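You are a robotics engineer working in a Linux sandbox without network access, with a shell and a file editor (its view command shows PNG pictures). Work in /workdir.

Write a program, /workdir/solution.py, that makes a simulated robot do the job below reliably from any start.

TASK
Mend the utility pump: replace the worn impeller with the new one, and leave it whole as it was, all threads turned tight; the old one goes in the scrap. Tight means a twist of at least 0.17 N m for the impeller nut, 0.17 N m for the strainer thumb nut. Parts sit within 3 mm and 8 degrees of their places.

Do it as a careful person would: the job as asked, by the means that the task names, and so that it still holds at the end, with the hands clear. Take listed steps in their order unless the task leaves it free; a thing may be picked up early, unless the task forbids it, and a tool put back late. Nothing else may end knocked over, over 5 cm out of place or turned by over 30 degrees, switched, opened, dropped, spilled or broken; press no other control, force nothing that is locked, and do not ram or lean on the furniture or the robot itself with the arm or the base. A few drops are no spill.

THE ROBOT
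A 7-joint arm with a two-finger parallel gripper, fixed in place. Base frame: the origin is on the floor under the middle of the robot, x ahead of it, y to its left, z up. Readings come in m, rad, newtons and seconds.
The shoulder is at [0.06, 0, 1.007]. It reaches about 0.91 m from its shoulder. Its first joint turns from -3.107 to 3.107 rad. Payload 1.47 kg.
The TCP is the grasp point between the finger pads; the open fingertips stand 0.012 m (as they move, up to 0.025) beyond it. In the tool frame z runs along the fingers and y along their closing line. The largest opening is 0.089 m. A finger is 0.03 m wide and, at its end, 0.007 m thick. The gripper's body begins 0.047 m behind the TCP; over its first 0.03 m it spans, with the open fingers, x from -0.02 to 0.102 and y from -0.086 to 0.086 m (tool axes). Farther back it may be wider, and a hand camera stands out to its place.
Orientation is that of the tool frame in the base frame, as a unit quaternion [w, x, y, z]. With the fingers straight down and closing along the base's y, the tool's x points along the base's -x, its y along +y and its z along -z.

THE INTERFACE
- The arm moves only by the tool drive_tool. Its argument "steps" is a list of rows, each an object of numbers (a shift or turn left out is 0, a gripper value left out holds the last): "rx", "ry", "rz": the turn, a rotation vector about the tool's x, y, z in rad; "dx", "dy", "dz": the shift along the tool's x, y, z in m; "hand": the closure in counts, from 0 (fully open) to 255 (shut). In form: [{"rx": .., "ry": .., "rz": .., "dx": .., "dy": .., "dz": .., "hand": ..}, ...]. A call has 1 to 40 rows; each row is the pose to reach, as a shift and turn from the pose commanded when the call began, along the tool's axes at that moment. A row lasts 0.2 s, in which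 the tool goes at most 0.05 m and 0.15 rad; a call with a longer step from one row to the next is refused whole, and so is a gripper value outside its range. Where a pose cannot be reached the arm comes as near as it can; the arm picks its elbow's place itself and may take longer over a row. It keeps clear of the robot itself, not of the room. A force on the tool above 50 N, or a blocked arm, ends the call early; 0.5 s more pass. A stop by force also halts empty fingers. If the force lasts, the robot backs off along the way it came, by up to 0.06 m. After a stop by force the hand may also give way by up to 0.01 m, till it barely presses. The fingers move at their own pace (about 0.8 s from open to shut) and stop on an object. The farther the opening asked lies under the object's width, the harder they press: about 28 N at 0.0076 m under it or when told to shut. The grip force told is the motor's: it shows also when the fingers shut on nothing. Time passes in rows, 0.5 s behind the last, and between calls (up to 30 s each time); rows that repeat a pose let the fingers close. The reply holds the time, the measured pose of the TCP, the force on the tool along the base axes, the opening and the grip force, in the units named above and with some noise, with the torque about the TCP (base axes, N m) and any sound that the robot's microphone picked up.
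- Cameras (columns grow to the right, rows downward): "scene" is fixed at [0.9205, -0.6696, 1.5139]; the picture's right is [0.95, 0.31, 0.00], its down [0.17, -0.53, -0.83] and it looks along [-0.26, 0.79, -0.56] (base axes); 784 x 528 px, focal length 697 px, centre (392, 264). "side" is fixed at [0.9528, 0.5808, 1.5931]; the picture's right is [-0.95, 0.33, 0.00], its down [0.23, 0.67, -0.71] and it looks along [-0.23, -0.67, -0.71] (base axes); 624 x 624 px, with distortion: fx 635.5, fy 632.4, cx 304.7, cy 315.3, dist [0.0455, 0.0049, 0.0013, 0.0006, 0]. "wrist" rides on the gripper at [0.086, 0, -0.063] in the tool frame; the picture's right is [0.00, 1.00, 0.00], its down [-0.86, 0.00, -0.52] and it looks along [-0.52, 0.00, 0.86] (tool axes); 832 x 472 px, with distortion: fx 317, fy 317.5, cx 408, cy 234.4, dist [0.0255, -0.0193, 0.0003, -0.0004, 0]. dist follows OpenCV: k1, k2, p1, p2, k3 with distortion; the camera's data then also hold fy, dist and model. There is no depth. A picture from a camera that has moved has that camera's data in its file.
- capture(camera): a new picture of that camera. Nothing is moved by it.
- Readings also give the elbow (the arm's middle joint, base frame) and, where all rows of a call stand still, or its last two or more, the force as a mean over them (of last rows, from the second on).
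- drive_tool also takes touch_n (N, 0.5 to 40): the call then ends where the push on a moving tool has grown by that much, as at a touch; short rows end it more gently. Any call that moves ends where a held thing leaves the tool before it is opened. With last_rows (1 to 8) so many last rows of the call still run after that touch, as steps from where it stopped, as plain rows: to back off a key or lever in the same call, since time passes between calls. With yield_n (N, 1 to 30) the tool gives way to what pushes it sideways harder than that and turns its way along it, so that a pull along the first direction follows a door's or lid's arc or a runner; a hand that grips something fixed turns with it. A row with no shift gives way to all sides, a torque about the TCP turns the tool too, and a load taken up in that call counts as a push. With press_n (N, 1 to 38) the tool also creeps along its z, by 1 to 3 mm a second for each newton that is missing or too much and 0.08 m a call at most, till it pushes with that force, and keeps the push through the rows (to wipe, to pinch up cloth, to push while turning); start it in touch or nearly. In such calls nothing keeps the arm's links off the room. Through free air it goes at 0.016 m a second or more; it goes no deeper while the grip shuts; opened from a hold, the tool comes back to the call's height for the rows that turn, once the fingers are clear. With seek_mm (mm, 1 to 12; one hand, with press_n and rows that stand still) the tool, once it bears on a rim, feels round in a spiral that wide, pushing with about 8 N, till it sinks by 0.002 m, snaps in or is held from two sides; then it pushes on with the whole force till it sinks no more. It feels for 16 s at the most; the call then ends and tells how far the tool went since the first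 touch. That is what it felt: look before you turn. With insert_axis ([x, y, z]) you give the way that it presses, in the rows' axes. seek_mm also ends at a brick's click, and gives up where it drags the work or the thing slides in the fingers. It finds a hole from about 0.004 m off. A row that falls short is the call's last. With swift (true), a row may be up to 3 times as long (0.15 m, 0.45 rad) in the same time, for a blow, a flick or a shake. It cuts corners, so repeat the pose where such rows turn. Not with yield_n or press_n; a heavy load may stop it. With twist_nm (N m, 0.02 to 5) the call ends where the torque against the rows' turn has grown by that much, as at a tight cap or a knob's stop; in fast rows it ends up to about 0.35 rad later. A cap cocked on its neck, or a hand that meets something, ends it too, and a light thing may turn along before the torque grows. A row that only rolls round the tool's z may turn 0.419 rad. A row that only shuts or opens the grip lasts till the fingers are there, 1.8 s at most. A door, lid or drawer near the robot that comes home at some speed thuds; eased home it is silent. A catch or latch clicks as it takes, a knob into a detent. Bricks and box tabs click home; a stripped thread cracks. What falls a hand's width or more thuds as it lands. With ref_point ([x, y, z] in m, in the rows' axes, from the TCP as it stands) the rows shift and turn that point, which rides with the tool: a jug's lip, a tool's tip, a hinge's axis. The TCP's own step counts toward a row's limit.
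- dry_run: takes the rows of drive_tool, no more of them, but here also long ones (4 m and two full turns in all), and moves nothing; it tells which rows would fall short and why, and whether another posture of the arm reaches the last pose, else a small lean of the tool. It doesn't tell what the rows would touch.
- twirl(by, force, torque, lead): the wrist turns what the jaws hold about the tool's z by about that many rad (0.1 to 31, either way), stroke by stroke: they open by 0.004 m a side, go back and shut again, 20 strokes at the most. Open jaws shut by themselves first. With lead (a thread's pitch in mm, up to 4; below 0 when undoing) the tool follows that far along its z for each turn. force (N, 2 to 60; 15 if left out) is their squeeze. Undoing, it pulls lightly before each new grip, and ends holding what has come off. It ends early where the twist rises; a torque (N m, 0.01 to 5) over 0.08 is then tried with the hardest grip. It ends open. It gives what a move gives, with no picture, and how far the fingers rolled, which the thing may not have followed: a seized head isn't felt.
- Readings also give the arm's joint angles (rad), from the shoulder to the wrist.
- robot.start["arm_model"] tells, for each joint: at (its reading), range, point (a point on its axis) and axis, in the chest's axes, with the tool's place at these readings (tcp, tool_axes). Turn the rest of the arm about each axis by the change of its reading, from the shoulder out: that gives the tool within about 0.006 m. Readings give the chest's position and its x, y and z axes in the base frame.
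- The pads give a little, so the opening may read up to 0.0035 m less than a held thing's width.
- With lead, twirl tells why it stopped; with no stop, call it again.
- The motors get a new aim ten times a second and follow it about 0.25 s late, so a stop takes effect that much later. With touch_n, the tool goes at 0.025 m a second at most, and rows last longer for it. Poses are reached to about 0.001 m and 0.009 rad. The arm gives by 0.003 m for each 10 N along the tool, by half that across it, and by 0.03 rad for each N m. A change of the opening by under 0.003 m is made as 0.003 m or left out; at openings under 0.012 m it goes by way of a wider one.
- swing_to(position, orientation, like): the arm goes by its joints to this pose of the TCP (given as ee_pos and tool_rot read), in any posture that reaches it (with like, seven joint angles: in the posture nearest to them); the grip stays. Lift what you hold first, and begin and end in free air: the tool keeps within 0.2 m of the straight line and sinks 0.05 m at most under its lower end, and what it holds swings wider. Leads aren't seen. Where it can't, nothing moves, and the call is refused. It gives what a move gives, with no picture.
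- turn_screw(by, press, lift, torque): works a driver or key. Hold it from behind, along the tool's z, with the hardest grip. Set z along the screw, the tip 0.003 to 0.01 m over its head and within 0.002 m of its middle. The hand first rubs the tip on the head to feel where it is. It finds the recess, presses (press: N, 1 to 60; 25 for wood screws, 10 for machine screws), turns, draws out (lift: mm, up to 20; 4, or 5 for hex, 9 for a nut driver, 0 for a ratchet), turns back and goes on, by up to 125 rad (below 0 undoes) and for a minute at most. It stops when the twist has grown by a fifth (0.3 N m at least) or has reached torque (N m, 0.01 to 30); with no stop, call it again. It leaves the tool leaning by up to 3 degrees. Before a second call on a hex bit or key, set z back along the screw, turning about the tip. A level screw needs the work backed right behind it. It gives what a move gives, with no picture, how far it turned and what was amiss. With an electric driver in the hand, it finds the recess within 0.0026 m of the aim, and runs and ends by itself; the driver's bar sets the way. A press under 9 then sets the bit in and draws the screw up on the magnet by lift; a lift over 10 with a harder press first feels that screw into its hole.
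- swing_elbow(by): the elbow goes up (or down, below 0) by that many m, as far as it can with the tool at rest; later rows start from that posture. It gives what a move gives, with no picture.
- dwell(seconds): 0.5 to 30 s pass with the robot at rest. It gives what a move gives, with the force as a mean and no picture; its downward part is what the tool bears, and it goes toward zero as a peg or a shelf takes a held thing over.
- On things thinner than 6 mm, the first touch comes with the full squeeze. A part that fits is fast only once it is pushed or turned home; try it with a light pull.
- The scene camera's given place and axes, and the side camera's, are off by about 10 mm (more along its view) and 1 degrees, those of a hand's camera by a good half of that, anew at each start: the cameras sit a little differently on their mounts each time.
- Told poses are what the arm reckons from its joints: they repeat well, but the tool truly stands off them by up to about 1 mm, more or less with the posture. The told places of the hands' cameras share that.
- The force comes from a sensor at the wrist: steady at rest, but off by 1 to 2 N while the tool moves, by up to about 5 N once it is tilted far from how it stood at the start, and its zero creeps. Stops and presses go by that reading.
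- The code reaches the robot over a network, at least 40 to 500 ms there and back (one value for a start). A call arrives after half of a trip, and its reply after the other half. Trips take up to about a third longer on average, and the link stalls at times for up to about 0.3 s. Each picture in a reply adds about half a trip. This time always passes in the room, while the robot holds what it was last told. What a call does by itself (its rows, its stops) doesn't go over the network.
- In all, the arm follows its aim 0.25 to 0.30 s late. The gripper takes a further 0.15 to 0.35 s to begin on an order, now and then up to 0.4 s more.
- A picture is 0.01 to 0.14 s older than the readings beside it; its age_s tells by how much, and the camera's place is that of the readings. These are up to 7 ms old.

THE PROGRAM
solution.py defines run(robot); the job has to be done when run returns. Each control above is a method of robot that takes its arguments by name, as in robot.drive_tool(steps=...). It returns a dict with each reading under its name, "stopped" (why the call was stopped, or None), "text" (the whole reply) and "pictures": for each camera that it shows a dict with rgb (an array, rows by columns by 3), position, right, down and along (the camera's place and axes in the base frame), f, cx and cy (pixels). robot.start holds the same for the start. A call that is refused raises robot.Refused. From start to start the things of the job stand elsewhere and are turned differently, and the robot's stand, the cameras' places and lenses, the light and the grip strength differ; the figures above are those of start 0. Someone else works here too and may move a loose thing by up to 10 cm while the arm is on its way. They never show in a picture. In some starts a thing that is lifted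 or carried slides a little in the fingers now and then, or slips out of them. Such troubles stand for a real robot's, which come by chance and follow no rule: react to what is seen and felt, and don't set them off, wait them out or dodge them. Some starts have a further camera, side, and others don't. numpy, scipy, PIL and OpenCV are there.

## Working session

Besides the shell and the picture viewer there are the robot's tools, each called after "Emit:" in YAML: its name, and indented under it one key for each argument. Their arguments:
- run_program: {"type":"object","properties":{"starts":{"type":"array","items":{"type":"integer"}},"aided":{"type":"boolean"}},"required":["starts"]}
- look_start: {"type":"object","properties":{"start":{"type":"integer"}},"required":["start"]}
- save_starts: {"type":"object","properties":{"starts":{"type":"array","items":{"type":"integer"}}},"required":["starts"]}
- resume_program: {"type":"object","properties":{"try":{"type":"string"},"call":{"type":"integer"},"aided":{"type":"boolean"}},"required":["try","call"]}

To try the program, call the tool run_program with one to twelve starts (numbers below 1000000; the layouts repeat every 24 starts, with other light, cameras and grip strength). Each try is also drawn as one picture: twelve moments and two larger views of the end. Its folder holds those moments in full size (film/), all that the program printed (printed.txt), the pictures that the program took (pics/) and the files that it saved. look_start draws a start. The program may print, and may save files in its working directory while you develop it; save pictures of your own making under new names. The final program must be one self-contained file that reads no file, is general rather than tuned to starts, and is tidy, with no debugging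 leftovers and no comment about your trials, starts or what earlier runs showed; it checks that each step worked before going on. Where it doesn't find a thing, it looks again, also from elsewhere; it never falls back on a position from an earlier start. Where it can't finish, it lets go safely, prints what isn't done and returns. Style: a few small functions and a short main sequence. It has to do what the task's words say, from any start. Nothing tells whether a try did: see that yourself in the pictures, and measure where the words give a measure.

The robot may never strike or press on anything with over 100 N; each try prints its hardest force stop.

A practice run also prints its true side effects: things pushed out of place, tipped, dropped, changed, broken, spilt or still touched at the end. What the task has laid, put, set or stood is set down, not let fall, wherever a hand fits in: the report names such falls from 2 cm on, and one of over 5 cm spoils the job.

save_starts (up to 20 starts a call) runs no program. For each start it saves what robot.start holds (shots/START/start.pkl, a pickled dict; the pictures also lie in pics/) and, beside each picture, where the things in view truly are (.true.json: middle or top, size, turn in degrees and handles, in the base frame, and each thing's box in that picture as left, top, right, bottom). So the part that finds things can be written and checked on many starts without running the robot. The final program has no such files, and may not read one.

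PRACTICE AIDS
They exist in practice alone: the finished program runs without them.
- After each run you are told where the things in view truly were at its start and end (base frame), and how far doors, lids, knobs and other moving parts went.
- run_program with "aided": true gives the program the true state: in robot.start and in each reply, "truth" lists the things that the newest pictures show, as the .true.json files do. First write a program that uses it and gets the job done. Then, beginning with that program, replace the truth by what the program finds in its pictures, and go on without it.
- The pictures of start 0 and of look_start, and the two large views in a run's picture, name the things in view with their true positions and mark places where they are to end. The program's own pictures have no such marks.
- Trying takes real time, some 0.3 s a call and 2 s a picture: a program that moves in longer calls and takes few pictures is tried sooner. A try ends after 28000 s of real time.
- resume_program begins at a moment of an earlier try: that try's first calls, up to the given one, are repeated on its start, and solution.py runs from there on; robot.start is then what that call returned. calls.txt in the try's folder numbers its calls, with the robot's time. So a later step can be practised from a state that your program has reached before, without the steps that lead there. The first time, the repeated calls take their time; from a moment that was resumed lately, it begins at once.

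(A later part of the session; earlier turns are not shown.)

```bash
        score = cv2.GaussianBlur(np.mean(top, 0) * np.mean(body, 0), (0, 0), 1.0)
        score *= abs(apart(grid, SHOULDER) - 0.52) < 0.25
        guesses += [(score[apart(grid, point) < 0.001].max(), *point) for point in peaks(grid, score, 2, 0.15)]
    return [np.array(point) for score, *point in sorted(guesses, reverse=True) if score > 0.03]

E
cat > dev/p2.py <<'E'

# ---------------------------------------------------------------- the arm

HAND_TO_TOOL = np.diag([1.0, -1.0, -1.0])


def over(point, yaw):
    """The hand upright over a point, or leaning outward by as little as brings the point within the arm's reach.
    The yaw is the nearest that the last joint allows."""
    tilts = np.arange(0, 0.6, 0.01)
    out = apart(point, SHOULDER) - 0.076 * np.cos(tilts) - 0.247 * np.sin(tilts)
    up = point[2] - SHOULDER[2] + 0.247 * np.cos(tilts) - 0.076 * np.sin(tilts)
    tilt = tilts[np.maximum(np.hypot(out, up), 0.638).argmin()]
    yaw = azimuth(point) + np.clip(wrap(yaw - azimuth(point)), -WRIST_RANGE, WRIST_RANGE)
    return make_pose(point, yaw, tilt * heading(azimuth(point) - QUARTER))


def tilted(point, yaw, tilt):
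    """The hand at a point, tilted about its closing line."""
    return make_pose(point, azimuth(point) + wrap(yaw - azimuth(point)), tilt * heading(yaw - QUARTER))


def raised(pose, z):
    """The same hand pose, but at least this high, and leaning if it takes that to get there."""
    point = at_height(pose, max(z, pose[2]))
    return make_pose(point, pose[3], max(pose, over(point, pose[3]), key=tilt_of)[4:])


def path(start, goal, step):
    """Poses from just after the start to the goal, each no farther from the last than a row may go."""
    way = goal - start
    count = int(max(np.linalg.norm(way[:3]) / step, (abs(way[3]) + tilt_of(way)) / 0.13)) + 1
    return np.linspace(start, goal, count + 1)[1:]


class Arm:
    """The robot with its latest readings. The hand's yaw runs on past half a turn, as the last joint does."""

    def __init__(self, robot):
        self.robot, self.mount, self.held = robot, np.zeros(6), None
        self.note(robot.start)
        camera = robot.start["pictures"]["wrist"]
        self.camera_offset = (camera["position"] - self.pose[:3]) @ camera_axes(camera)

    def note(self, reply):
        turn = Rotation.from_quat(np.roll(reply["tool_rot"], -1)).as_matrix() @ HAND_TO_TOOL
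        lean = np.arccos(min(turn[2, 2], 1)) * heading(azimuth(turn[:, 2], UP) + QUARTER)
        yaw = azimuth(Rotation.from_rotvec(-lean).apply(turn[:, 0]), UP)
        by_joints = azimuth(reply["ee_pos"]) - reply["joint angles"][6]
        self.pose = make_pose(reply["ee_pos"], by_joints + wrap(yaw - by_joints), lean)
        self.width = reply["grip_width"]
        if self.held and self.width < self.held.kind.shut + 0.003:
            self.held = None
            raise Slipped
        return reply

    def look(self):
        picture = self.robot.capture(camera="wrist")["pictures"]["wrist"]
        picture = dict(picture, position=self.pose[:3] + camera_axes(picture) @ self.camera_offset)
        return View(picture, self.mount, (self.pose, self.width))

    def swing(self, point):
        """Goes over a point with the elbow up and the camera outward."""
        turn = Rotation.from_matrix(turn_of(over(point, azimuth(point))) @ HAND_TO_TOOL)
        self.note(self.robot.swing_to(position=point.tolist(), orientation=np.roll(turn.as_quat(), 1).tolist(),
                                      like=[float(azimuth(point)), 0.1, 0, 1.5, 0, 1.4, 0]))

    def rows(self, poses):
        turns = Rotation.from_matrix([turn_of(self.pose).T @ turn_of(pose) for pose in poses]).as_rotvec()
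        steps = np.hstack([in_pose(self.pose, poses[:, :3]) @ HAND_TO_TOOL, turns @ HAND_TO_TOOL])
        return [dict(zip(("dx", "dy", "dz", "rx", "ry", "rz"), step.tolist())) for step in steps]

    def can_reach(self, above, goal):
        poses = np.vstack([np.linspace(raised(self.pose, above[2]), above, 7), np.linspace(above, goal, 4)[1:]])
        return "would fall short" not in self.robot.dry_run(steps=self.rows(poses))

    def drive(self, goal, step, **options):
        """Goes along a straight line as far as the arm reaches; returns why it was stopped, if it was."""
        poses = path(self.pose, goal, step)
        for first in range(0, len(poses), 20):
            reply = self.note(self.robot.drive_tool(steps=self.rows(poses[first:first + 20]), **options))
            if reply["stopped"] or "short by" in reply["text"]:
                break
        return reply["stopped"]

    def move(self, goal, step=0.04):
        """Goes to a pose through free air, and once more if that ends beside it."""
        for _ in range(2):
            stopped = self.drive(goal, step)
            if stopped:
                raise Unfinished(f"the arm met something ({stopped})")
            if np.linalg.norm((self.pose - goal)[:3]) < 0.003:
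                break

    def feel(self, goal):
        """Goes slowly toward the pose; tells whether it touched something on the way."""
        return bool(self.drive(goal, 0.04, touch_n=3.5))

    def rise(self, z):
        if self.pose[2] < z - 0.003:
            self.move(raised(self.pose, z), step=0.02)

    def seek(self):
        self.note(self.robot.drive_tool(steps=[{}] * 3, press_n=8, seek_mm=3))

    def set_fingers(self, width):
        self.held = None
        if abs(width - self.width) > 0.003:
            self.note(self.robot.drive_tool(steps=[{"hand": float(np.clip(255 * (1 - width / 0.0905), 0, 255))}]))

    def twirl(self, way, **options):
        """Turns a nut on (1) or off (-1) till the wrist reports a stop; returns that report and the turns made."""
        rolled = 0.0
        for _ in range(4):
            reply = self.note(self.robot.twirl(by=31 * way, lead=1000 * THREAD_PITCH * way, force=30, **options))
            rolled += way * reply["fingers rolled"]
            if reply["stopped"]:
                break
        return reply["stopped"] or "", rolled / (2 * np.pi)


def search(arm, near, height, yaw, spot):
    """Looks at a place from one viewpoint after another till spot finds something in the picture."""
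    arm.rise(height)
    for aside, higher, turn in VIEWPOINTS:
        arm.move(over(at_height(near, height + higher) + aside * heading(azimuth(near) + QUARTER), yaw + turn))
        found = spot(arm.look())
        if found is not None:
            return found
    return None


# ---------------------------------------------------------------- finding the pump

def spot_pump(arm):
    """Finds the pump roughly: a guess from the fixed cameras, borne out by the wrist camera."""
    cameras = [name for name in arm.robot.start["pictures"] if name != "wrist"]
    for _ in range(2):
        views = [View(arm.robot.capture(camera=name)["pictures"][name]) for name in cameras]
        ahead = at_height(SHOULDER + 0.5 * heading(azimuth(arm.pose)), USUAL_BENCH_HEIGHT)
        for guess in pump_guesses(views)[:3] + [ahead]:
            near, height = make_pose(guess, azimuth(guess) - QUARTER), guess[2] + 0.37
            arm.swing(at_height(guess, height))
            pump = search(arm, near, height, azimuth(guess), lambda view: find_pump(view, near, 0.15))
            if pump is not None:
                return pump
    raise Unfinished("the pump is not to be seen")


def circle_pump(arm, pump):
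    """Pictures of the pump from all round, each with the pose that it shows."""
    sightings = []
    for aside, height, turn in ((0, 0.27, -2.2), (0, 0.24, -1.1), (0.07, 0.27, 0), (0, 0.235, 0),
                                (-0.07, 0.27, 0), (0, 0.24, 1.1), (0, 0.27, 2.2)):
        arm.move(over(on_pose(pump, (aside, 0, height)), azimuth(pump) + turn))
        view = arm.look()
        sightings.append((view, find_pump(view, pump, 0.04)))
    return [(view, pose) for view, pose in sightings if pose is not None]


def feel_height(arm, pump):
    """The pump's pose with its height set right, from a touch on the strainer's handle."""
    handle = on_pose(pump, (0, 0, PUMP_HEIGHT + FINGER_LENGTH))
    arm.rise(handle[2] + 0.04)
    arm.move(over(handle + 0.04 * UP, pump[3] + QUARTER))
    arm.set_fingers(0.014)
    arm.set_fingers(0)
    if not arm.feel(over(handle - 0.04 * UP, pump[3] + QUARTER)):
        raise Unfinished("the pump is not felt where it was seen")
    pump = pump + make_pose((arm.pose[2] + TOUCH_GIVE - handle[2]) * UP)
    arm.rise(pump[2] + LOOK_HEIGHT)
    return pump


def calibrate(arm, pump):
    """Solves for the pump's pose and the wrist camera's mount, so that all pictures of the pump agree."""
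    sightings = circle_pump(arm, pump)
    if len(sightings) < 4:
        raise Unfinished("the pump does not show clearly")
    views, poses = zip(*sightings)
    rough = feel_height(arm, np.median(poses, 0))

    def apply(x):
        arm.mount = x[:6] * [0.005, 0.005, 0.015, 0.01, 0.01, 0.01]
        for view in views:
            view.set_mount(arm.mount)
        return rough + make_pose((0.01 * x[6], 0.01 * x[7], 0), 0.05 * x[8])

    x = np.zeros(9)
    for _ in range(5):
        matches = [match(view, WHOLE_PUMP.edges, pose, 2) for view, pose in zip(views, poses)]
        x = settle(lambda x: misfits(views, apply(x), matches), x)
        poses = [apply(x)] * len(views)
    if agreement(views, WHOLE_PUMP.edges, poses[0]) < FAIR_FIT:
        raise Unfinished("the pictures of the pump do not agree")
    return poses[0]


# ---------------------------------------------------------------- the bench

@dataclass
class Bench:
    """What is known of the work place."""
    pump: np.ndarray
    tray: np.ndarray = None
    parts: list = field(default_factory=list)
    views: list = field(default_factory=list)
    clutter: list = field(default_factory=list)     # (pose, solids) of unknown things that were felt
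    blocked: list = field(default_factory=list)     # hand poses that could not be reached for something in the way

    def pose(self, point):
        return make_pose(on_pose(self.pump, point), self.pump[3])

    def inset(self, points):
        """How far points lie inside the bench's near edges."""
        return (in_pose(self.pump, points[..., :3])[..., :2] - BENCH_CORNER).min(-1)


class Relief:
    """A map of how high things stand on the bench, but for one part."""

    def __init__(self, bench, but):
        self.pump, self.grid = bench.pump, on_pose(bench.pump, floor_plan(0 * UP, MAP_REACH, MAP_CELL))
        self.heights, self.grown = self.grid[..., 2].copy(), {}
        parts = [(part.pose, part.kind) for part in bench.parts if part is not but]
        things = [(bench.pump, PUMP_SOLIDS), *[(bench.tray, TRAY_SOLIDS)] * (bench.tray is not None), *bench.clutter]
        for pose, solids in things:
            for top, inside in self.covered(pose, solids):
                self.heights[inside] = top
        for pose, kind in parts:
            for top, inside in self.covered(make_pose(kind.foot(pose)), kind.solids):
                self.heights[inside] = np.maximum(self.heights[inside], top)

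    def covered(self, pose, solids):
        local = in_pose(pose, self.grid)
        for x, y, half_x, half_y, radius, top in solids:
            beyond = np.maximum(abs(local[..., 0] - x) - half_x, 0), np.maximum(abs(local[..., 1] - y) - half_y, 0)
            yield pose[2] + top, np.hypot(*beyond) <= radius

    def at(self, points, margin=0.0):
        """The greatest height within the margin of each point."""
        if margin not in self.grown:
            disc = apart(floor_plan(0 * UP, margin, MAP_CELL), UP) < margin + MAP_CELL / 2
            self.grown[margin] = cv2.dilate(self.heights, disc.astype(np.uint8))
        cells = np.rint((in_pose(self.pump, points)[..., :2] + MAP_REACH) / MAP_CELL).astype(int)
        return self.grown[margin][tuple(np.moveaxis(cells.clip(0, len(self.heights) - 1), -1, 0)[::-1])]

    def crowding(self, points):
        """A cost for coming down with these points of the hand: high where they would hit, low where they pass near."""
        depths = [max((self.at(points, margin) - points[:, 2]).max(), 0) for margin in (0.0025, 0.0075, 0.015)]
        return np.power(np.array(depths) / 0.01, 0.25) @ [4, 0.4, 0.1]


def free_spots(bench, part):
    """The best places for a part: bare bench, in easy reach, with room for the hand. Small parts, which may roll,
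    stay near their seats and far from the bench's edges."""
    radius, relief = part.kind.radius, Relief(bench, part)
    grid, free = relief.grid, relief.heights < bench.pump[2] + 0.002
    for other in bench.parts:
        if other is not part and other.spot is not None:
            free &= apart(grid, other.spot) > other.kind.radius
    gap = MAP_CELL * cv2.distanceTransform(free.astype(np.uint8), cv2.DIST_L2, 5) - radius
    bare = cv2.blur(np.max([view.colour("wood", grid) for view in bench.views], 0), (int(2 * radius / MAP_CELL) + 5,) * 2)
    reach, inset, from_pump = abs(apart(grid, SHOULDER) - 0.48), bench.inset(grid), apart(grid, bench.pump)
    merit = 0.4 * bare + 10 * np.minimum(gap, 0.035) + 8 * np.minimum(from_pump, 0.16) - 2 * np.maximum(reach, 0.13)
    if QUARTER in part.kind.rests:
        merit += 3 * np.minimum(inset, 0.2) - 2 * from_pump - 0.5 * apart(grid, part.seat)
    else:
        merit += 3 * np.minimum(from_pump, 0.25) - 1.5 * from_pump - 0.3 * apart(grid, bench.pose((-0.2, -0.1, 0)))
    allowed = (gap > 0.008) & (reach < 0.2) & (inset > radius + 0.015) & (from_pump > 0.14)
    if not allowed.any():
        raise Unfinished(f"there is no room on the bench for the {part.name}")
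    return [make_pose(spot, bench.pump[3]) for spot in peaks(grid, np.where(allowed, merit, -np.inf), 6, 0.04)]


def route(arm, relief, goal):
    """The hand's pose over the goal, as low as it can get there with the hand and its load clear of everything."""
    points = hand_points(arm.width)
    if arm.held:
        points = np.vstack([points, arm.held.kind.edges[:, :3] * [1, 1, 0] - arm.held.kind.hold * UP])
    swept = np.array([on_pose(pose * [1, 1, 0, 1, 1, 1], points) for pose in path(arm.pose, goal, 0.01)])
    floor = np.maximum(relief.at(swept, 0.015), relief.pump[2] + STRAINER.height)
    return raised(goal, (floor - swept[..., 2]).max() + 0.018)


def travel(arm, relief, goal):
    above = route(arm, relief, goal)
    arm.rise(above[2])
    arm.move(above)


# ---------------------------------------------------------------- finding loose things

def locate_tray(arm, bench):
    near = bench.pose((0.2, -0.03, 0)) if bench.tray is None else bench.tray
    tray = search(arm, near, near[2] + LOOK_HEIGHT + 0.03, azimuth(near), lambda view: find_tray(view, near, 0.35))
    if tray is None:
        raise Unfinished("the scrap tray is not to be seen")
    bench.tray = tray
    return make_pose(tray[:3] + TRAY_FLOOR * UP, bench.pump[3])


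def look_at(arm, relief, place, yaw):
    travel(arm, relief, over(at_height(place, max(relief.pump[2] + LOOK_HEIGHT, place[2] + 0.11)), yaw))
    return arm.look()


def footholds(bench, relief, part, near, reach, cell):
    """Points around a place on which the part may lie: not off the bench, and not where its like is known to be."""
    feet = floor_plan(near, reach, cell).reshape(-1, 3)
    feet[:, 2] = relief.at(feet)
    keep = (bench.inset(feet) > -0.01) & (apart(feet, SHOULDER) < 0.85)
    for other in bench.parts:
        if other is not part and abs(other.kind.radius - part.kind.radius) < 0.002:
            keep &= apart(feet, other.kind.foot(other.pose)) > other.kind.radius
    return feet[keep]


def inspect(arm, bench, relief, part, near):
    """Looks at a place from three sides; the part's pose if it lies there, flat or leaning on something, or None."""
    kind, yaw = part.kind, part.pose[3]
    views = [look_at(arm, relief, near, azimuth(near, bench.pump) + turn) for turn in (-1.4, 0, 1.4)]
    feet = footholds(bench, relief, part, near, 0.024, 0.0015)
    flat, pose = find(views, kind, feet, yaw, leans(kind.rests), count=6)[0]
    if flat > GOOD_FIT + 0.15:
        return pose
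    feet = np.vstack([feet * [1, 1, 0] + z * UP for z in near[2] + np.arange(-0.036, 0.04, 0.004)])
    feet = feet[feet[:, 2] > bench.pump[2] - 0.003]
    loose, slanting = find(views, kind, feet, yaw, leans(kind.rests + kind.slants), rise=0.004, count=8)[0]
    if max(flat, loose) < GOOD_FIT:
        return None
    return pose if flat > loose - 0.05 else slanting


def suspects(arm, bench, relief, part):
    """Places where a missing part may lie: what looks like it near where it was, then all round the pump."""
    kind, last = part.kind, part.kind.foot(part.pose)
    places = [on_pose(bench.pump, reach * side) for reach in (0.16, 0.32) for side in heading(around(7))]
    places = [place for place in places if bench.inset(place) > 0 and 0.25 < apart(place, SHOULDER) < 0.78]
    doubtful = []
    for place in [last, *sorted([*places, on_pose(bench.pump, 0.15 * UP)], key=lambda place: apart(place, last))]:
        view = look_at(arm, relief, place, azimuth(place, bench.pump))
        feet = footholds(bench, relief, part, place, 0.149, 0.0017)
        fits = [fit for fit in find([view], kind, feet, part.pose[3], leans(kind.rests), count=8) if fit[0] > 0.3]
        yield from (kind.foot(pose) for score, pose in fits if score > GOOD_FIT + 0.1)
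        if place is last:
            yield last
        doubtful += fits
    yield from (kind.foot(pose) for _, pose in sorted(doubtful, key=lambda fit: -fit[0])[:25])


def locate(arm, bench, part):
    """Finds a part where it was left, or else wherever it has got to."""
    relief, tried = Relief(bench, part), []
    arm.rise(max(bench.pump[2] + LOOK_HEIGHT, part.pose[2] + 0.11))
    pose = confirm(look_at(arm, relief, part.pose, part.pose[3] + QUARTER), part.kind, part.pose)
    if pose is None:
        arm.set_fingers(WIDE_OPEN)
        for near in suspects(arm, bench, relief, part):
            if all(apart(near, place) > 0.012 for place in tried):
                tried.append(near)
                pose = inspect(arm, bench, relief, part, near)
                if pose is not None:
                    break
        else:
            raise Unfinished(f"the {part.name} is not to be seen")
    part.pose = pose


def is_seen(arm, bench, kind, pose):
    """Tells whether such a part shows at this pose on the pump."""
    def spot(view):
        seen = confirm(view, kind, pose)
        return seen if seen is not None and apart(seen, pose) < 0.0025 else None

    return search(arm, pose, bench.pump[2] + LOOK_HEIGHT + 0.015, pose[3] + QUARTER, spot) is not None


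def survey(arm, pump):
    """Looks over the bench, finds the tray and the new impeller, and keeps a place free for each cover."""
    bench = Bench(pump)
    covers = [Part(name, kind, bench.pose(seat), bench.pose(seat)) for name, kind, seat in COVERS]
    worn = Part("worn impeller", IMPELLER, bench.pose(IMPELLER_SEAT), bench.pose(IMPELLER_SEAT))
    new = Part("new impeller", IMPELLER, bench.pose(IMPELLER_SEAT), bench.pose((0.15, -0.12, 0)))
    bench.parts = [*covers, worn, new]
    arm.set_fingers(WIDE_OPEN)
    for point in ((-0.19, 0.05, 0.33), (0.08, -0.13, 0.33)):
        arm.move(over(on_pose(pump, point), pump[3] + QUARTER))
        bench.views.append(arm.look())
    locate_tray(arm, bench)
    locate(arm, bench, new)
    for part in sorted(covers[:-1], key=lambda part: -part.kind.radius):
        part.spot = free_spots(bench, part)[0]
    return bench


# ---------------------------------------------------------------- choosing a grip

# regrip is None if the part can go straight to its place, else the hand's tilt for setting it down on the way.
Grip = namedtuple("Grip", "cost pose regrip", defaults=[None])


def turns(period):
    return wrap(around(round(2 * np.pi / period) if period else 24))


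def square_grips(kind, pose, period):
    """Grips along the part's axis that lie a period apart."""
    point = on_pose(pose, kind.hold * UP)
    return [Grip(0.03 * abs(turn), make_pose(point, tilted(point, pose[3] + QUARTER + turn, 0)[3], pose[4:]))
            for turn in turns(period)]


def pad_depth(tilt, pad_point=None):
    """How far a point of the finger pad lies under the TCP when the hand is tilted; by default its lowest corner."""
    across, along = (-FINGER_HALF_WIDTH * np.sign(tilt), FINGER_LENGTH) if pad_point is None else pad_point
    return along * np.cos(tilt) - across * np.sin(tilt)


def righting(kind, tipped, tilt, pad_point):
    """The cost and the hand's tilt for setting a part down so that it comes to rest as near upright as may be."""
    results = abs(wrap(tipped + HAND_TILTS - tilt))
    choices = []
    for rest in kind.rests:
        miss = abs(results - rest)
        fall = pad_depth(HAND_TILTS) - pad_depth(HAND_TILTS, pad_point) - kind.half_height(results)
        costs = 1 + rest / QUARTER + miss + 40 * np.maximum(fall, 0) + 5 * (miss > (0.2 if rest else 0.55))
        choices += zip(costs, HAND_TILTS)
    return min(choices)


def corner_grips(kind, pose):
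    """Grips with a corner of the fingertips and the hand tilted, for a part that has fallen over or is hard to reach."""
    axis, level = turn_of(pose)[:, 2], np.sin(tilt_of(pose)) < 0.1
    lowest = kind.hold - FINGER_LENGTH
    middle = kind.half_height(tilt_of(pose)) + lowest / 2
    yaws = pose[3] + QUARTER + turns(kind.period) if level else azimuth(axis, UP) + turns(0)
    for yaw, tilt, corner in product(yaws, HAND_TILTS, (-1, 1)):
        tip = np.array([corner * FINGER_HALF_WIDTH, FINGER_LENGTH])
        inward = np.array([-corner, -1])
        inset = (pad_depth(tilt) + lowest - middle - pad_depth(tilt, tip)) / pad_depth(tilt, inward)
        if inset > 0.0035 and pad_depth(tilt, inward) < -0.5:
            across, along = pad_point = tip + min(inset, 0.012) * inward
            point = kind.foot(pose) + (middle + pad_depth(tilt, pad_point)) * UP
            point -= (across * np.cos(tilt) + along * np.sin(tilt)) * heading(yaw)
            cost, regrip = righting(kind, np.arctan2(-axis @ heading(yaw), axis[2]), tilt, pad_point)
            askew = abs(axis @ heading(yaw + QUARTER)) > 0.15
            yield Grip(3.5 if askew else cost + 0.1 * abs(tilt), tilted(point, yaw, tilt), tilt if askew else regrip)


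def grips(part):
    """All the ways to take a part as it lies."""
    kind, pose = part.kind, part.pose
    if part.seated:
        return square_grips(kind, pose, 2 * np.pi)
    upright, rolls = tilt_of(pose) < 0.1, QUARTER in kind.rests
    return [*square_grips(kind, pose, kind.period) * int(upright or not rolls),
            *(corner_grips(kind, pose) if upright or rolls else ())]


def choose(arm, bench, relief, part, options):
    """Of these grips, the cheapest that leaves the hand room and that the arm can reach."""
    points = hand_points(part.kind.opening)

    def cost(grip):
        failed = sum(np.linalg.norm((grip.pose - pose) * [30, 30, 30, 1, 1, 1]) < 0.6 for pose in bench.blocked)
        return grip.cost + relief.crowding(on_pose(grip.pose, points)) + 3 * failed

    for grip in sorted(options, key=cost)[:200]:
        if arm.can_reach(route(arm, relief, grip.pose), grip.pose):
            return grip
    raise Unfinished(f"the {part.name} is out of reach")


# ---------------------------------------------------------------- handling the parts

def reach_for(arm, bench, part):
    """Brings the open fingers down around a part, looking at a loose one on the way. Returns the grip, or None if
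    the part has moved or something is in the way."""
    relief = Relief(bench, part)
    grip = choose(arm, bench, relief, part, grips(part))
    arm.set_fingers(part.kind.opening)
    travel(arm, relief, raised(grip.pose, grip.pose[2] + 0.07))
    for above in (0,) if part.seated else (0.07, 0.025, 0):
        if arm.feel(raised(grip.pose, grip.pose[2] + above)) and arm.pose[2] > grip.pose[2] + 0.003:
            bench.blocked.append(grip.pose)
            return None
        if above:
            pose = confirm(arm.look(), part.kind, part.pose)
            if pose is None:
                return None
            part.pose, chosen = pose, grip.pose
            grip = min(grips(part), key=lambda grip: np.linalg.norm((grip.pose - chosen) * [30, 30, 30, 1, 1, 1]))
    return grip


def take(arm, part, grip):
    """Grips the part that the fingers stand around, unscrewing it if need be; tells whether it is well held."""
    kind = part.kind
    if kind.threaded and part.seated:
        arm.twirl(-1)
    else:
        arm.set_fingers(kind.shut)
    if arm.width < kind.shut + 0.003 or (grip.regrip is None and abs(arm.width - kind.width) > 0.003):
        arm.set_fingers(kind.opening)
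        return False
    arm.held = part
    return True


def set_down(arm, bench, part, places, tilt=0.0):
    """Lowers the held part onto the best of the places till something bears it at the expected height, and lets go."""
    kind = part.kind
    for leeway in (0.009, 0.013, 0.022, 0.022):
        relief, options = Relief(bench, part), []
        for (rank, place), turn in product(enumerate(places()), turns(0)):
            yaw = place[3] + QUARTER + turn
            point = place[:3] + kind.hold * UP - 0.02 * np.sin(tilt) * heading(yaw)
            options.append(Grip(0.15 * rank + 0.03 * abs(turn), tilted(point, yaw, tilt)))
        rest = choose(arm, bench, relief, part, options).pose
        foot = at_height(on_pose(rest, -0.02 * UP), rest[2] - kind.hold)
        travel(arm, relief, rest)
        if arm.pose[2] > rest[2] + 0.06:
            arm.move(raised(rest, rest[2] + 0.055))
        if arm.feel(rest - make_pose(0.012 * UP)) and arm.pose[2] < rest[2] + leeway:
            break
        bench.clutter.append((make_pose(foot), [(0, 0, 0, 0, kind.radius, max(arm.pose[2] - rest[2], 0.005))]))
    else:
        raise Unfinished(f"nothing bears the {part.name} where it should")
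    part.pose = make_pose(foot, arm.pose[3] - QUARTER)
    arm.set_fingers(kind.opening)
    arm.rise(rest[2] + 0.07)


def check_place(arm, bench, part):
    """Looks where the part that was just set down lies."""
    seen = confirm(arm.look(), part.kind, part.pose)
    if seen is None:
        locate(arm, bench, part)
    else:
        part.pose = seen


def park(arm, bench, part):
    """Sets the held part aside: the impeller's nut on the pump's flange close by, all else on the bench."""
    close_by = [bench.pose(FLANGE_SPOT)] * int(part.kind is IMPELLER_NUT and apart(arm.pose, bench.pump) < 0.07)
    set_down(arm, bench, part, lambda: [close_by.pop()] if close_by else free_spots(bench, part))
    check_place(arm, bench, part)
    part.spot = None
    return not part.seated


def scrap(arm, bench, part):
    """Sets the held part down in the scrap tray, and looks whether it lies there."""
    set_down(arm, bench, part, lambda: [locate_tray(arm, bench)])
    check_place(arm, bench, part)
    return apart(part.pose, locate_tray(arm, bench)) < 0.035


def insert(arm, bench, part):
    """Lowers the held part into its seat, or a nut onto the start of its thread; tells whether it went in."""
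    kind, entry = part.kind, part.seat[:3] + THREAD_LENGTH * part.kind.threaded * UP
    travel(arm, Relief(bench, part), over(entry + (kind.hold + 0.025) * UP, part.seat[3] + QUARTER))
    held = find_held(arm.look(), kind, make_pose(arm.pose[:3] - kind.hold * UP, arm.pose[3] - QUARTER))
    goal = over(entry + arm.pose[:3] - held[:3], arm.pose[3] + wrap(part.seat[3] - held[3]))
    goal[2] = max(goal[2], entry[2] + fingertip(arm.width))
    arm.move(raised(goal, arm.pose[2]))
    for attempt in range(5):
        if attempt % 3 == 2:
            arm.seek()
        else:
            arm.feel(over(at_height(arm.pose if attempt > 2 else goal, goal[2] - 0.005), goal[3]))
        if arm.pose[2] < goal[2] + 0.003:
            return apart(arm.pose, goal) < 0.005
    return False


def tighten(arm, part):
    """Runs a nut down its thread; tells whether it came tight, and only after the thread's whole length."""
    arm.move(over(part.seat[:3] + (THREAD_LENGTH + part.kind.hold + 0.001) * UP, arm.pose[3]))
    report, rolled = arm.twirl(1, torque=TIGHT)
    return "torque asked" in report and rolled > THREAD_LENGTH / THREAD_PITCH - 2


def fit(arm, bench, part):
    """Puts the held part into the pump. One that doesn't go in is set aside, to be taken afresh."""
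    if not insert(arm, bench, part):
        park(arm, bench, part)
        return False
    part.pose = part.seat
    arm.set_fingers(part.kind.opening)
    return (not part.kind.threaded or tighten(arm, part)) and is_seen(arm, bench, part.kind, part.seat)


def handle(arm, bench, put, part):
    """Takes a part from wherever it is and puts it where it belongs, afresh each time that fails. A part that lies
    badly is first set down on free bench, the right way up or nearer to it."""
    for attempt in range(ATTEMPTS):
        if attempt or not part.seated:
            locate(arm, bench, part)
        try:
            grip = reach_for(arm, bench, part)
            if grip is None or not take(arm, part, grip):
                continue
            if grip.regrip is not None:
                set_down(arm, bench, part, lambda: free_spots(bench, part), grip.regrip)
            elif put(arm, bench, part):
                return
        except Slipped:
            if apart(arm.pose, part.pose) > 0.01 or not part.seated:
                below = at_height(arm.pose, Relief(bench, part).at(arm.pose[:3]))
                part.pose = make_pose(below, arm.pose[3] - QUARTER)
            arm.set_fingers(part.kind.opening)
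    raise Unfinished(f"the {part.name} would not go where it belongs")


def withdraw(arm, bench):
    """Sets down whatever is still held, and takes the hand well clear."""
    with suppress(Unfinished, Slipped, arm.robot.Refused):
        if arm.held:
            park(arm, bench, arm.held)
    with suppress(Unfinished, Slipped, arm.robot.Refused):
        arm.rise(USUAL_BENCH_HEIGHT + 0.35)


def run(robot):
    arm, bench, steps = Arm(robot), None, None
    try:
        bench = survey(arm, calibrate(arm, spot_pump(arm)))
        *covers, worn, new = bench.parts
        steps = [(park, part) for part in covers] + [(scrap, worn)] + [(fit, part) for part in (new, *covers[::-1])]
        while steps:
            handle(arm, bench, *steps[0])
            steps.pop(0)
        if not is_seen(arm, bench, WHOLE_PUMP, bench.pump):
            raise Unfinished("the pump does not look whole")
        print("The pump is mended and the worn impeller is in the scrap tray.")
    except (Unfinished, robot.Refused) as trouble:
        left = "the whole job" if steps is None else ", ".join(f"{put.__name__} the {part.name}" for put, part in steps)
        print(f"Stopped, because {trouble}. Not done: {left or 'the last check'}.")
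    withdraw(arm, bench)
E
cat dev/p1.py dev/p2.py > dev/main.py; rm dev/p1.py dev/p2.py; wc -l dev/main.py; cd dev; python3 -c "import main"; cat t_pump.py t_find.py; grep -h "feel<insert" ../runs/013_start24/log.txt | cut -c1-140
```

```text
1133 dev/main.py
from tl import *
import main
for R in mounts:
    m=shots(R); es=list(m.values())
    T=sum([e['truth'] for e in es[:12]],[]); g=lambda n:[t for t in T if t['name']==n][0]
    t=g('strainer foot'); p=make_pose(at_height(t['centre'],.74),np.radians(t['yaw']))
    for e in es[:11]:
        v=view2(e); t0=time.time(); reach=0.2 if e is es[0] else 0.04
        q=find_pump(v,p+[*np.random.uniform(-.5,.5,2)*reach,0,.4,0,0],reach)
        s='%s %d %s'%(R[9:],e['k'],'None' if q is None else ((q-p)[:4]*[1e3,1e3,1e3,57.3],'%.2f'%agreement(v,WHOLE_PUMP.edges,q)))+' %.1fs'%(time.time()-t0)
        if e['who'][1]=='survey' or e is es[0]:
            v=view2(e,mounts[R]); t0=time.time(); b=find(v,IMPELLER,make_pose(on_pose(p,(.15,-.1,0))),.3); tr=find_tray(v,make_pose(on_pose(p,(.2,0,0))),.35)
            s+=' new %s tray %s %.1fs'%(None if b is None else (b[:2]-g('new impeller')['centre'][:2])*1e3,None if tr is None else (tr[:2]-g('scrap')['top'][:2])*1e3,time.time()-t0)
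            print(s)
        elif q is None or apart(q,p)>0.01 or abs(q[3]-p[3])>0.035: print(s)
    for e in es:
        if e['part']=='' and e['k']>100:
            v=view2(e,mounts[R]); tr=find_tray(v,make_pose(at_height(g('scrap')['top'],.74)),.35); print('  tray',e['k'],e['read']['ee_pos'],None if tr is None else (tr[:2]-g('scrap')['top'][:2])*1e3)
from tl import *
import collections
res=collections.defaultdict(list); bad=[]; t0=time.time()
for R in mounts:
    for e in shots(R).values():
        if e['who'][1] not in ('take','put') : continue
        v=view2(e,mounts[R]); z=v.hand[0][2]
        things=[t for t in e['truth'] if t['name'] in KIND and t['centre'][2]<0.8]
        for t in things:
            k=KIND[t['name']]; p=tpose(t)
            if apart(p,v.hand[0])>0.13 or v.shows(on_pose(p,k.rings[:,:3])).mean()<0.6: continue
            near=p+[*np.random.uniform(-.08,.08,2),0,np.random.uniform(-.4,.4),0,0]
            grid,votes=ring_votes(v,k.rings,near,0.13)
            for o in things:
                if o is not t: votes[apart(grid,tpose(o))<KIND[o['name']].radius]=-np.inf
            fits=[fit_kind(v,k,make_pose(q,near[3])) for q in peaks(grid,votes,4,0.006)]
            good=[f for f in fits if apart(f[1],p)<0.003]; false=[f for f in fits if apart(f[1],p)>=0.003]
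            g=max(good,key=lambda f:f[0],default=(0,p)); f=max(false,key=lambda f:f[0],default=(0,p))
            res[t['name'],z>0.9].append((g[0],f[0],apart(g[1],p)*1e3,abs(np.degrees(wrap(g[1][3]-p[3],k.period))) if k.period else 0))
            if g[0]<0.45: bad.append(overlay(v,k.edges,g[1],230)); print('low',R,e['k'],t['name'],'%.2f'%g[0])
            if f[0]>0.36: bad.append(overlay(v,k.edges,f[1],230)); print('false',R,e['k'],t['name'],'%.2f'%f[0],'true %.2f'%g[0],'off %.3f'%apart(f[1],p))
for k,L in sorted(res.items()):
    L=np.array(L); print(k,len(L),'true',np.percentile(L[:,0],[0,10,50]),'false',np.percentile(L[:,1],[50,90,100]),'err',np.percentile(L[:,2],[50,100]),'yaw',L[:,3].max().round(1))
print(time.time()-t0)
tile(bad[:40],8)
150 drive_tool [new impeller] drive<feel<insert<fit<handle {'touch_n': 3.5} :: t: 798.0 | ee_pos: [0.6289, 0.2472, 0.895] | tool_rot: [-0.00
170 drive_tool [impeller nut] drive<feel<insert<fit<handle {'touch_n': 3.5} :: t: 823.2 | ee_pos: [0.6288, 0.2466, 0.9128] | tool_rot: [0.00
194 drive_tool [suction plate] drive<feel<insert<fit<handle {'touch_n': 3.5} :: t: 1003.9 | ee_pos: [0.6293, 0.2455, 0.8997] | tool_rot: [0.
214 drive_tool [filter sleeve] drive<feel<insert<fit<handle {'touch_n': 3.5} :: t: 1028.7 | ee_pos: [0.6295, 0.2458, 0.8997] | tool_rot: [0.
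234 drive_tool [strainer foot] drive<feel<insert<fit<handle {'touch_n': 3.5} :: t: 1053.1 | ee_pos: [0.6282, 0.2455, 0.9326] | tool_rot: [0.
254 drive_tool [right thumb nut] drive<feel<insert<fit<handle {'touch_n': 3.5} :: t: 1076.9 | ee_pos: [0.6687, 0.2068, 0.9381] | tool_rot: [
278 drive_tool [left thumb nut] drive<feel<insert<fit<handle {'touch_n': 3.5} :: t: 1262.8 | ee_pos: [0.5896, 0.2864, 0.9385] | tool_rot: [0
```

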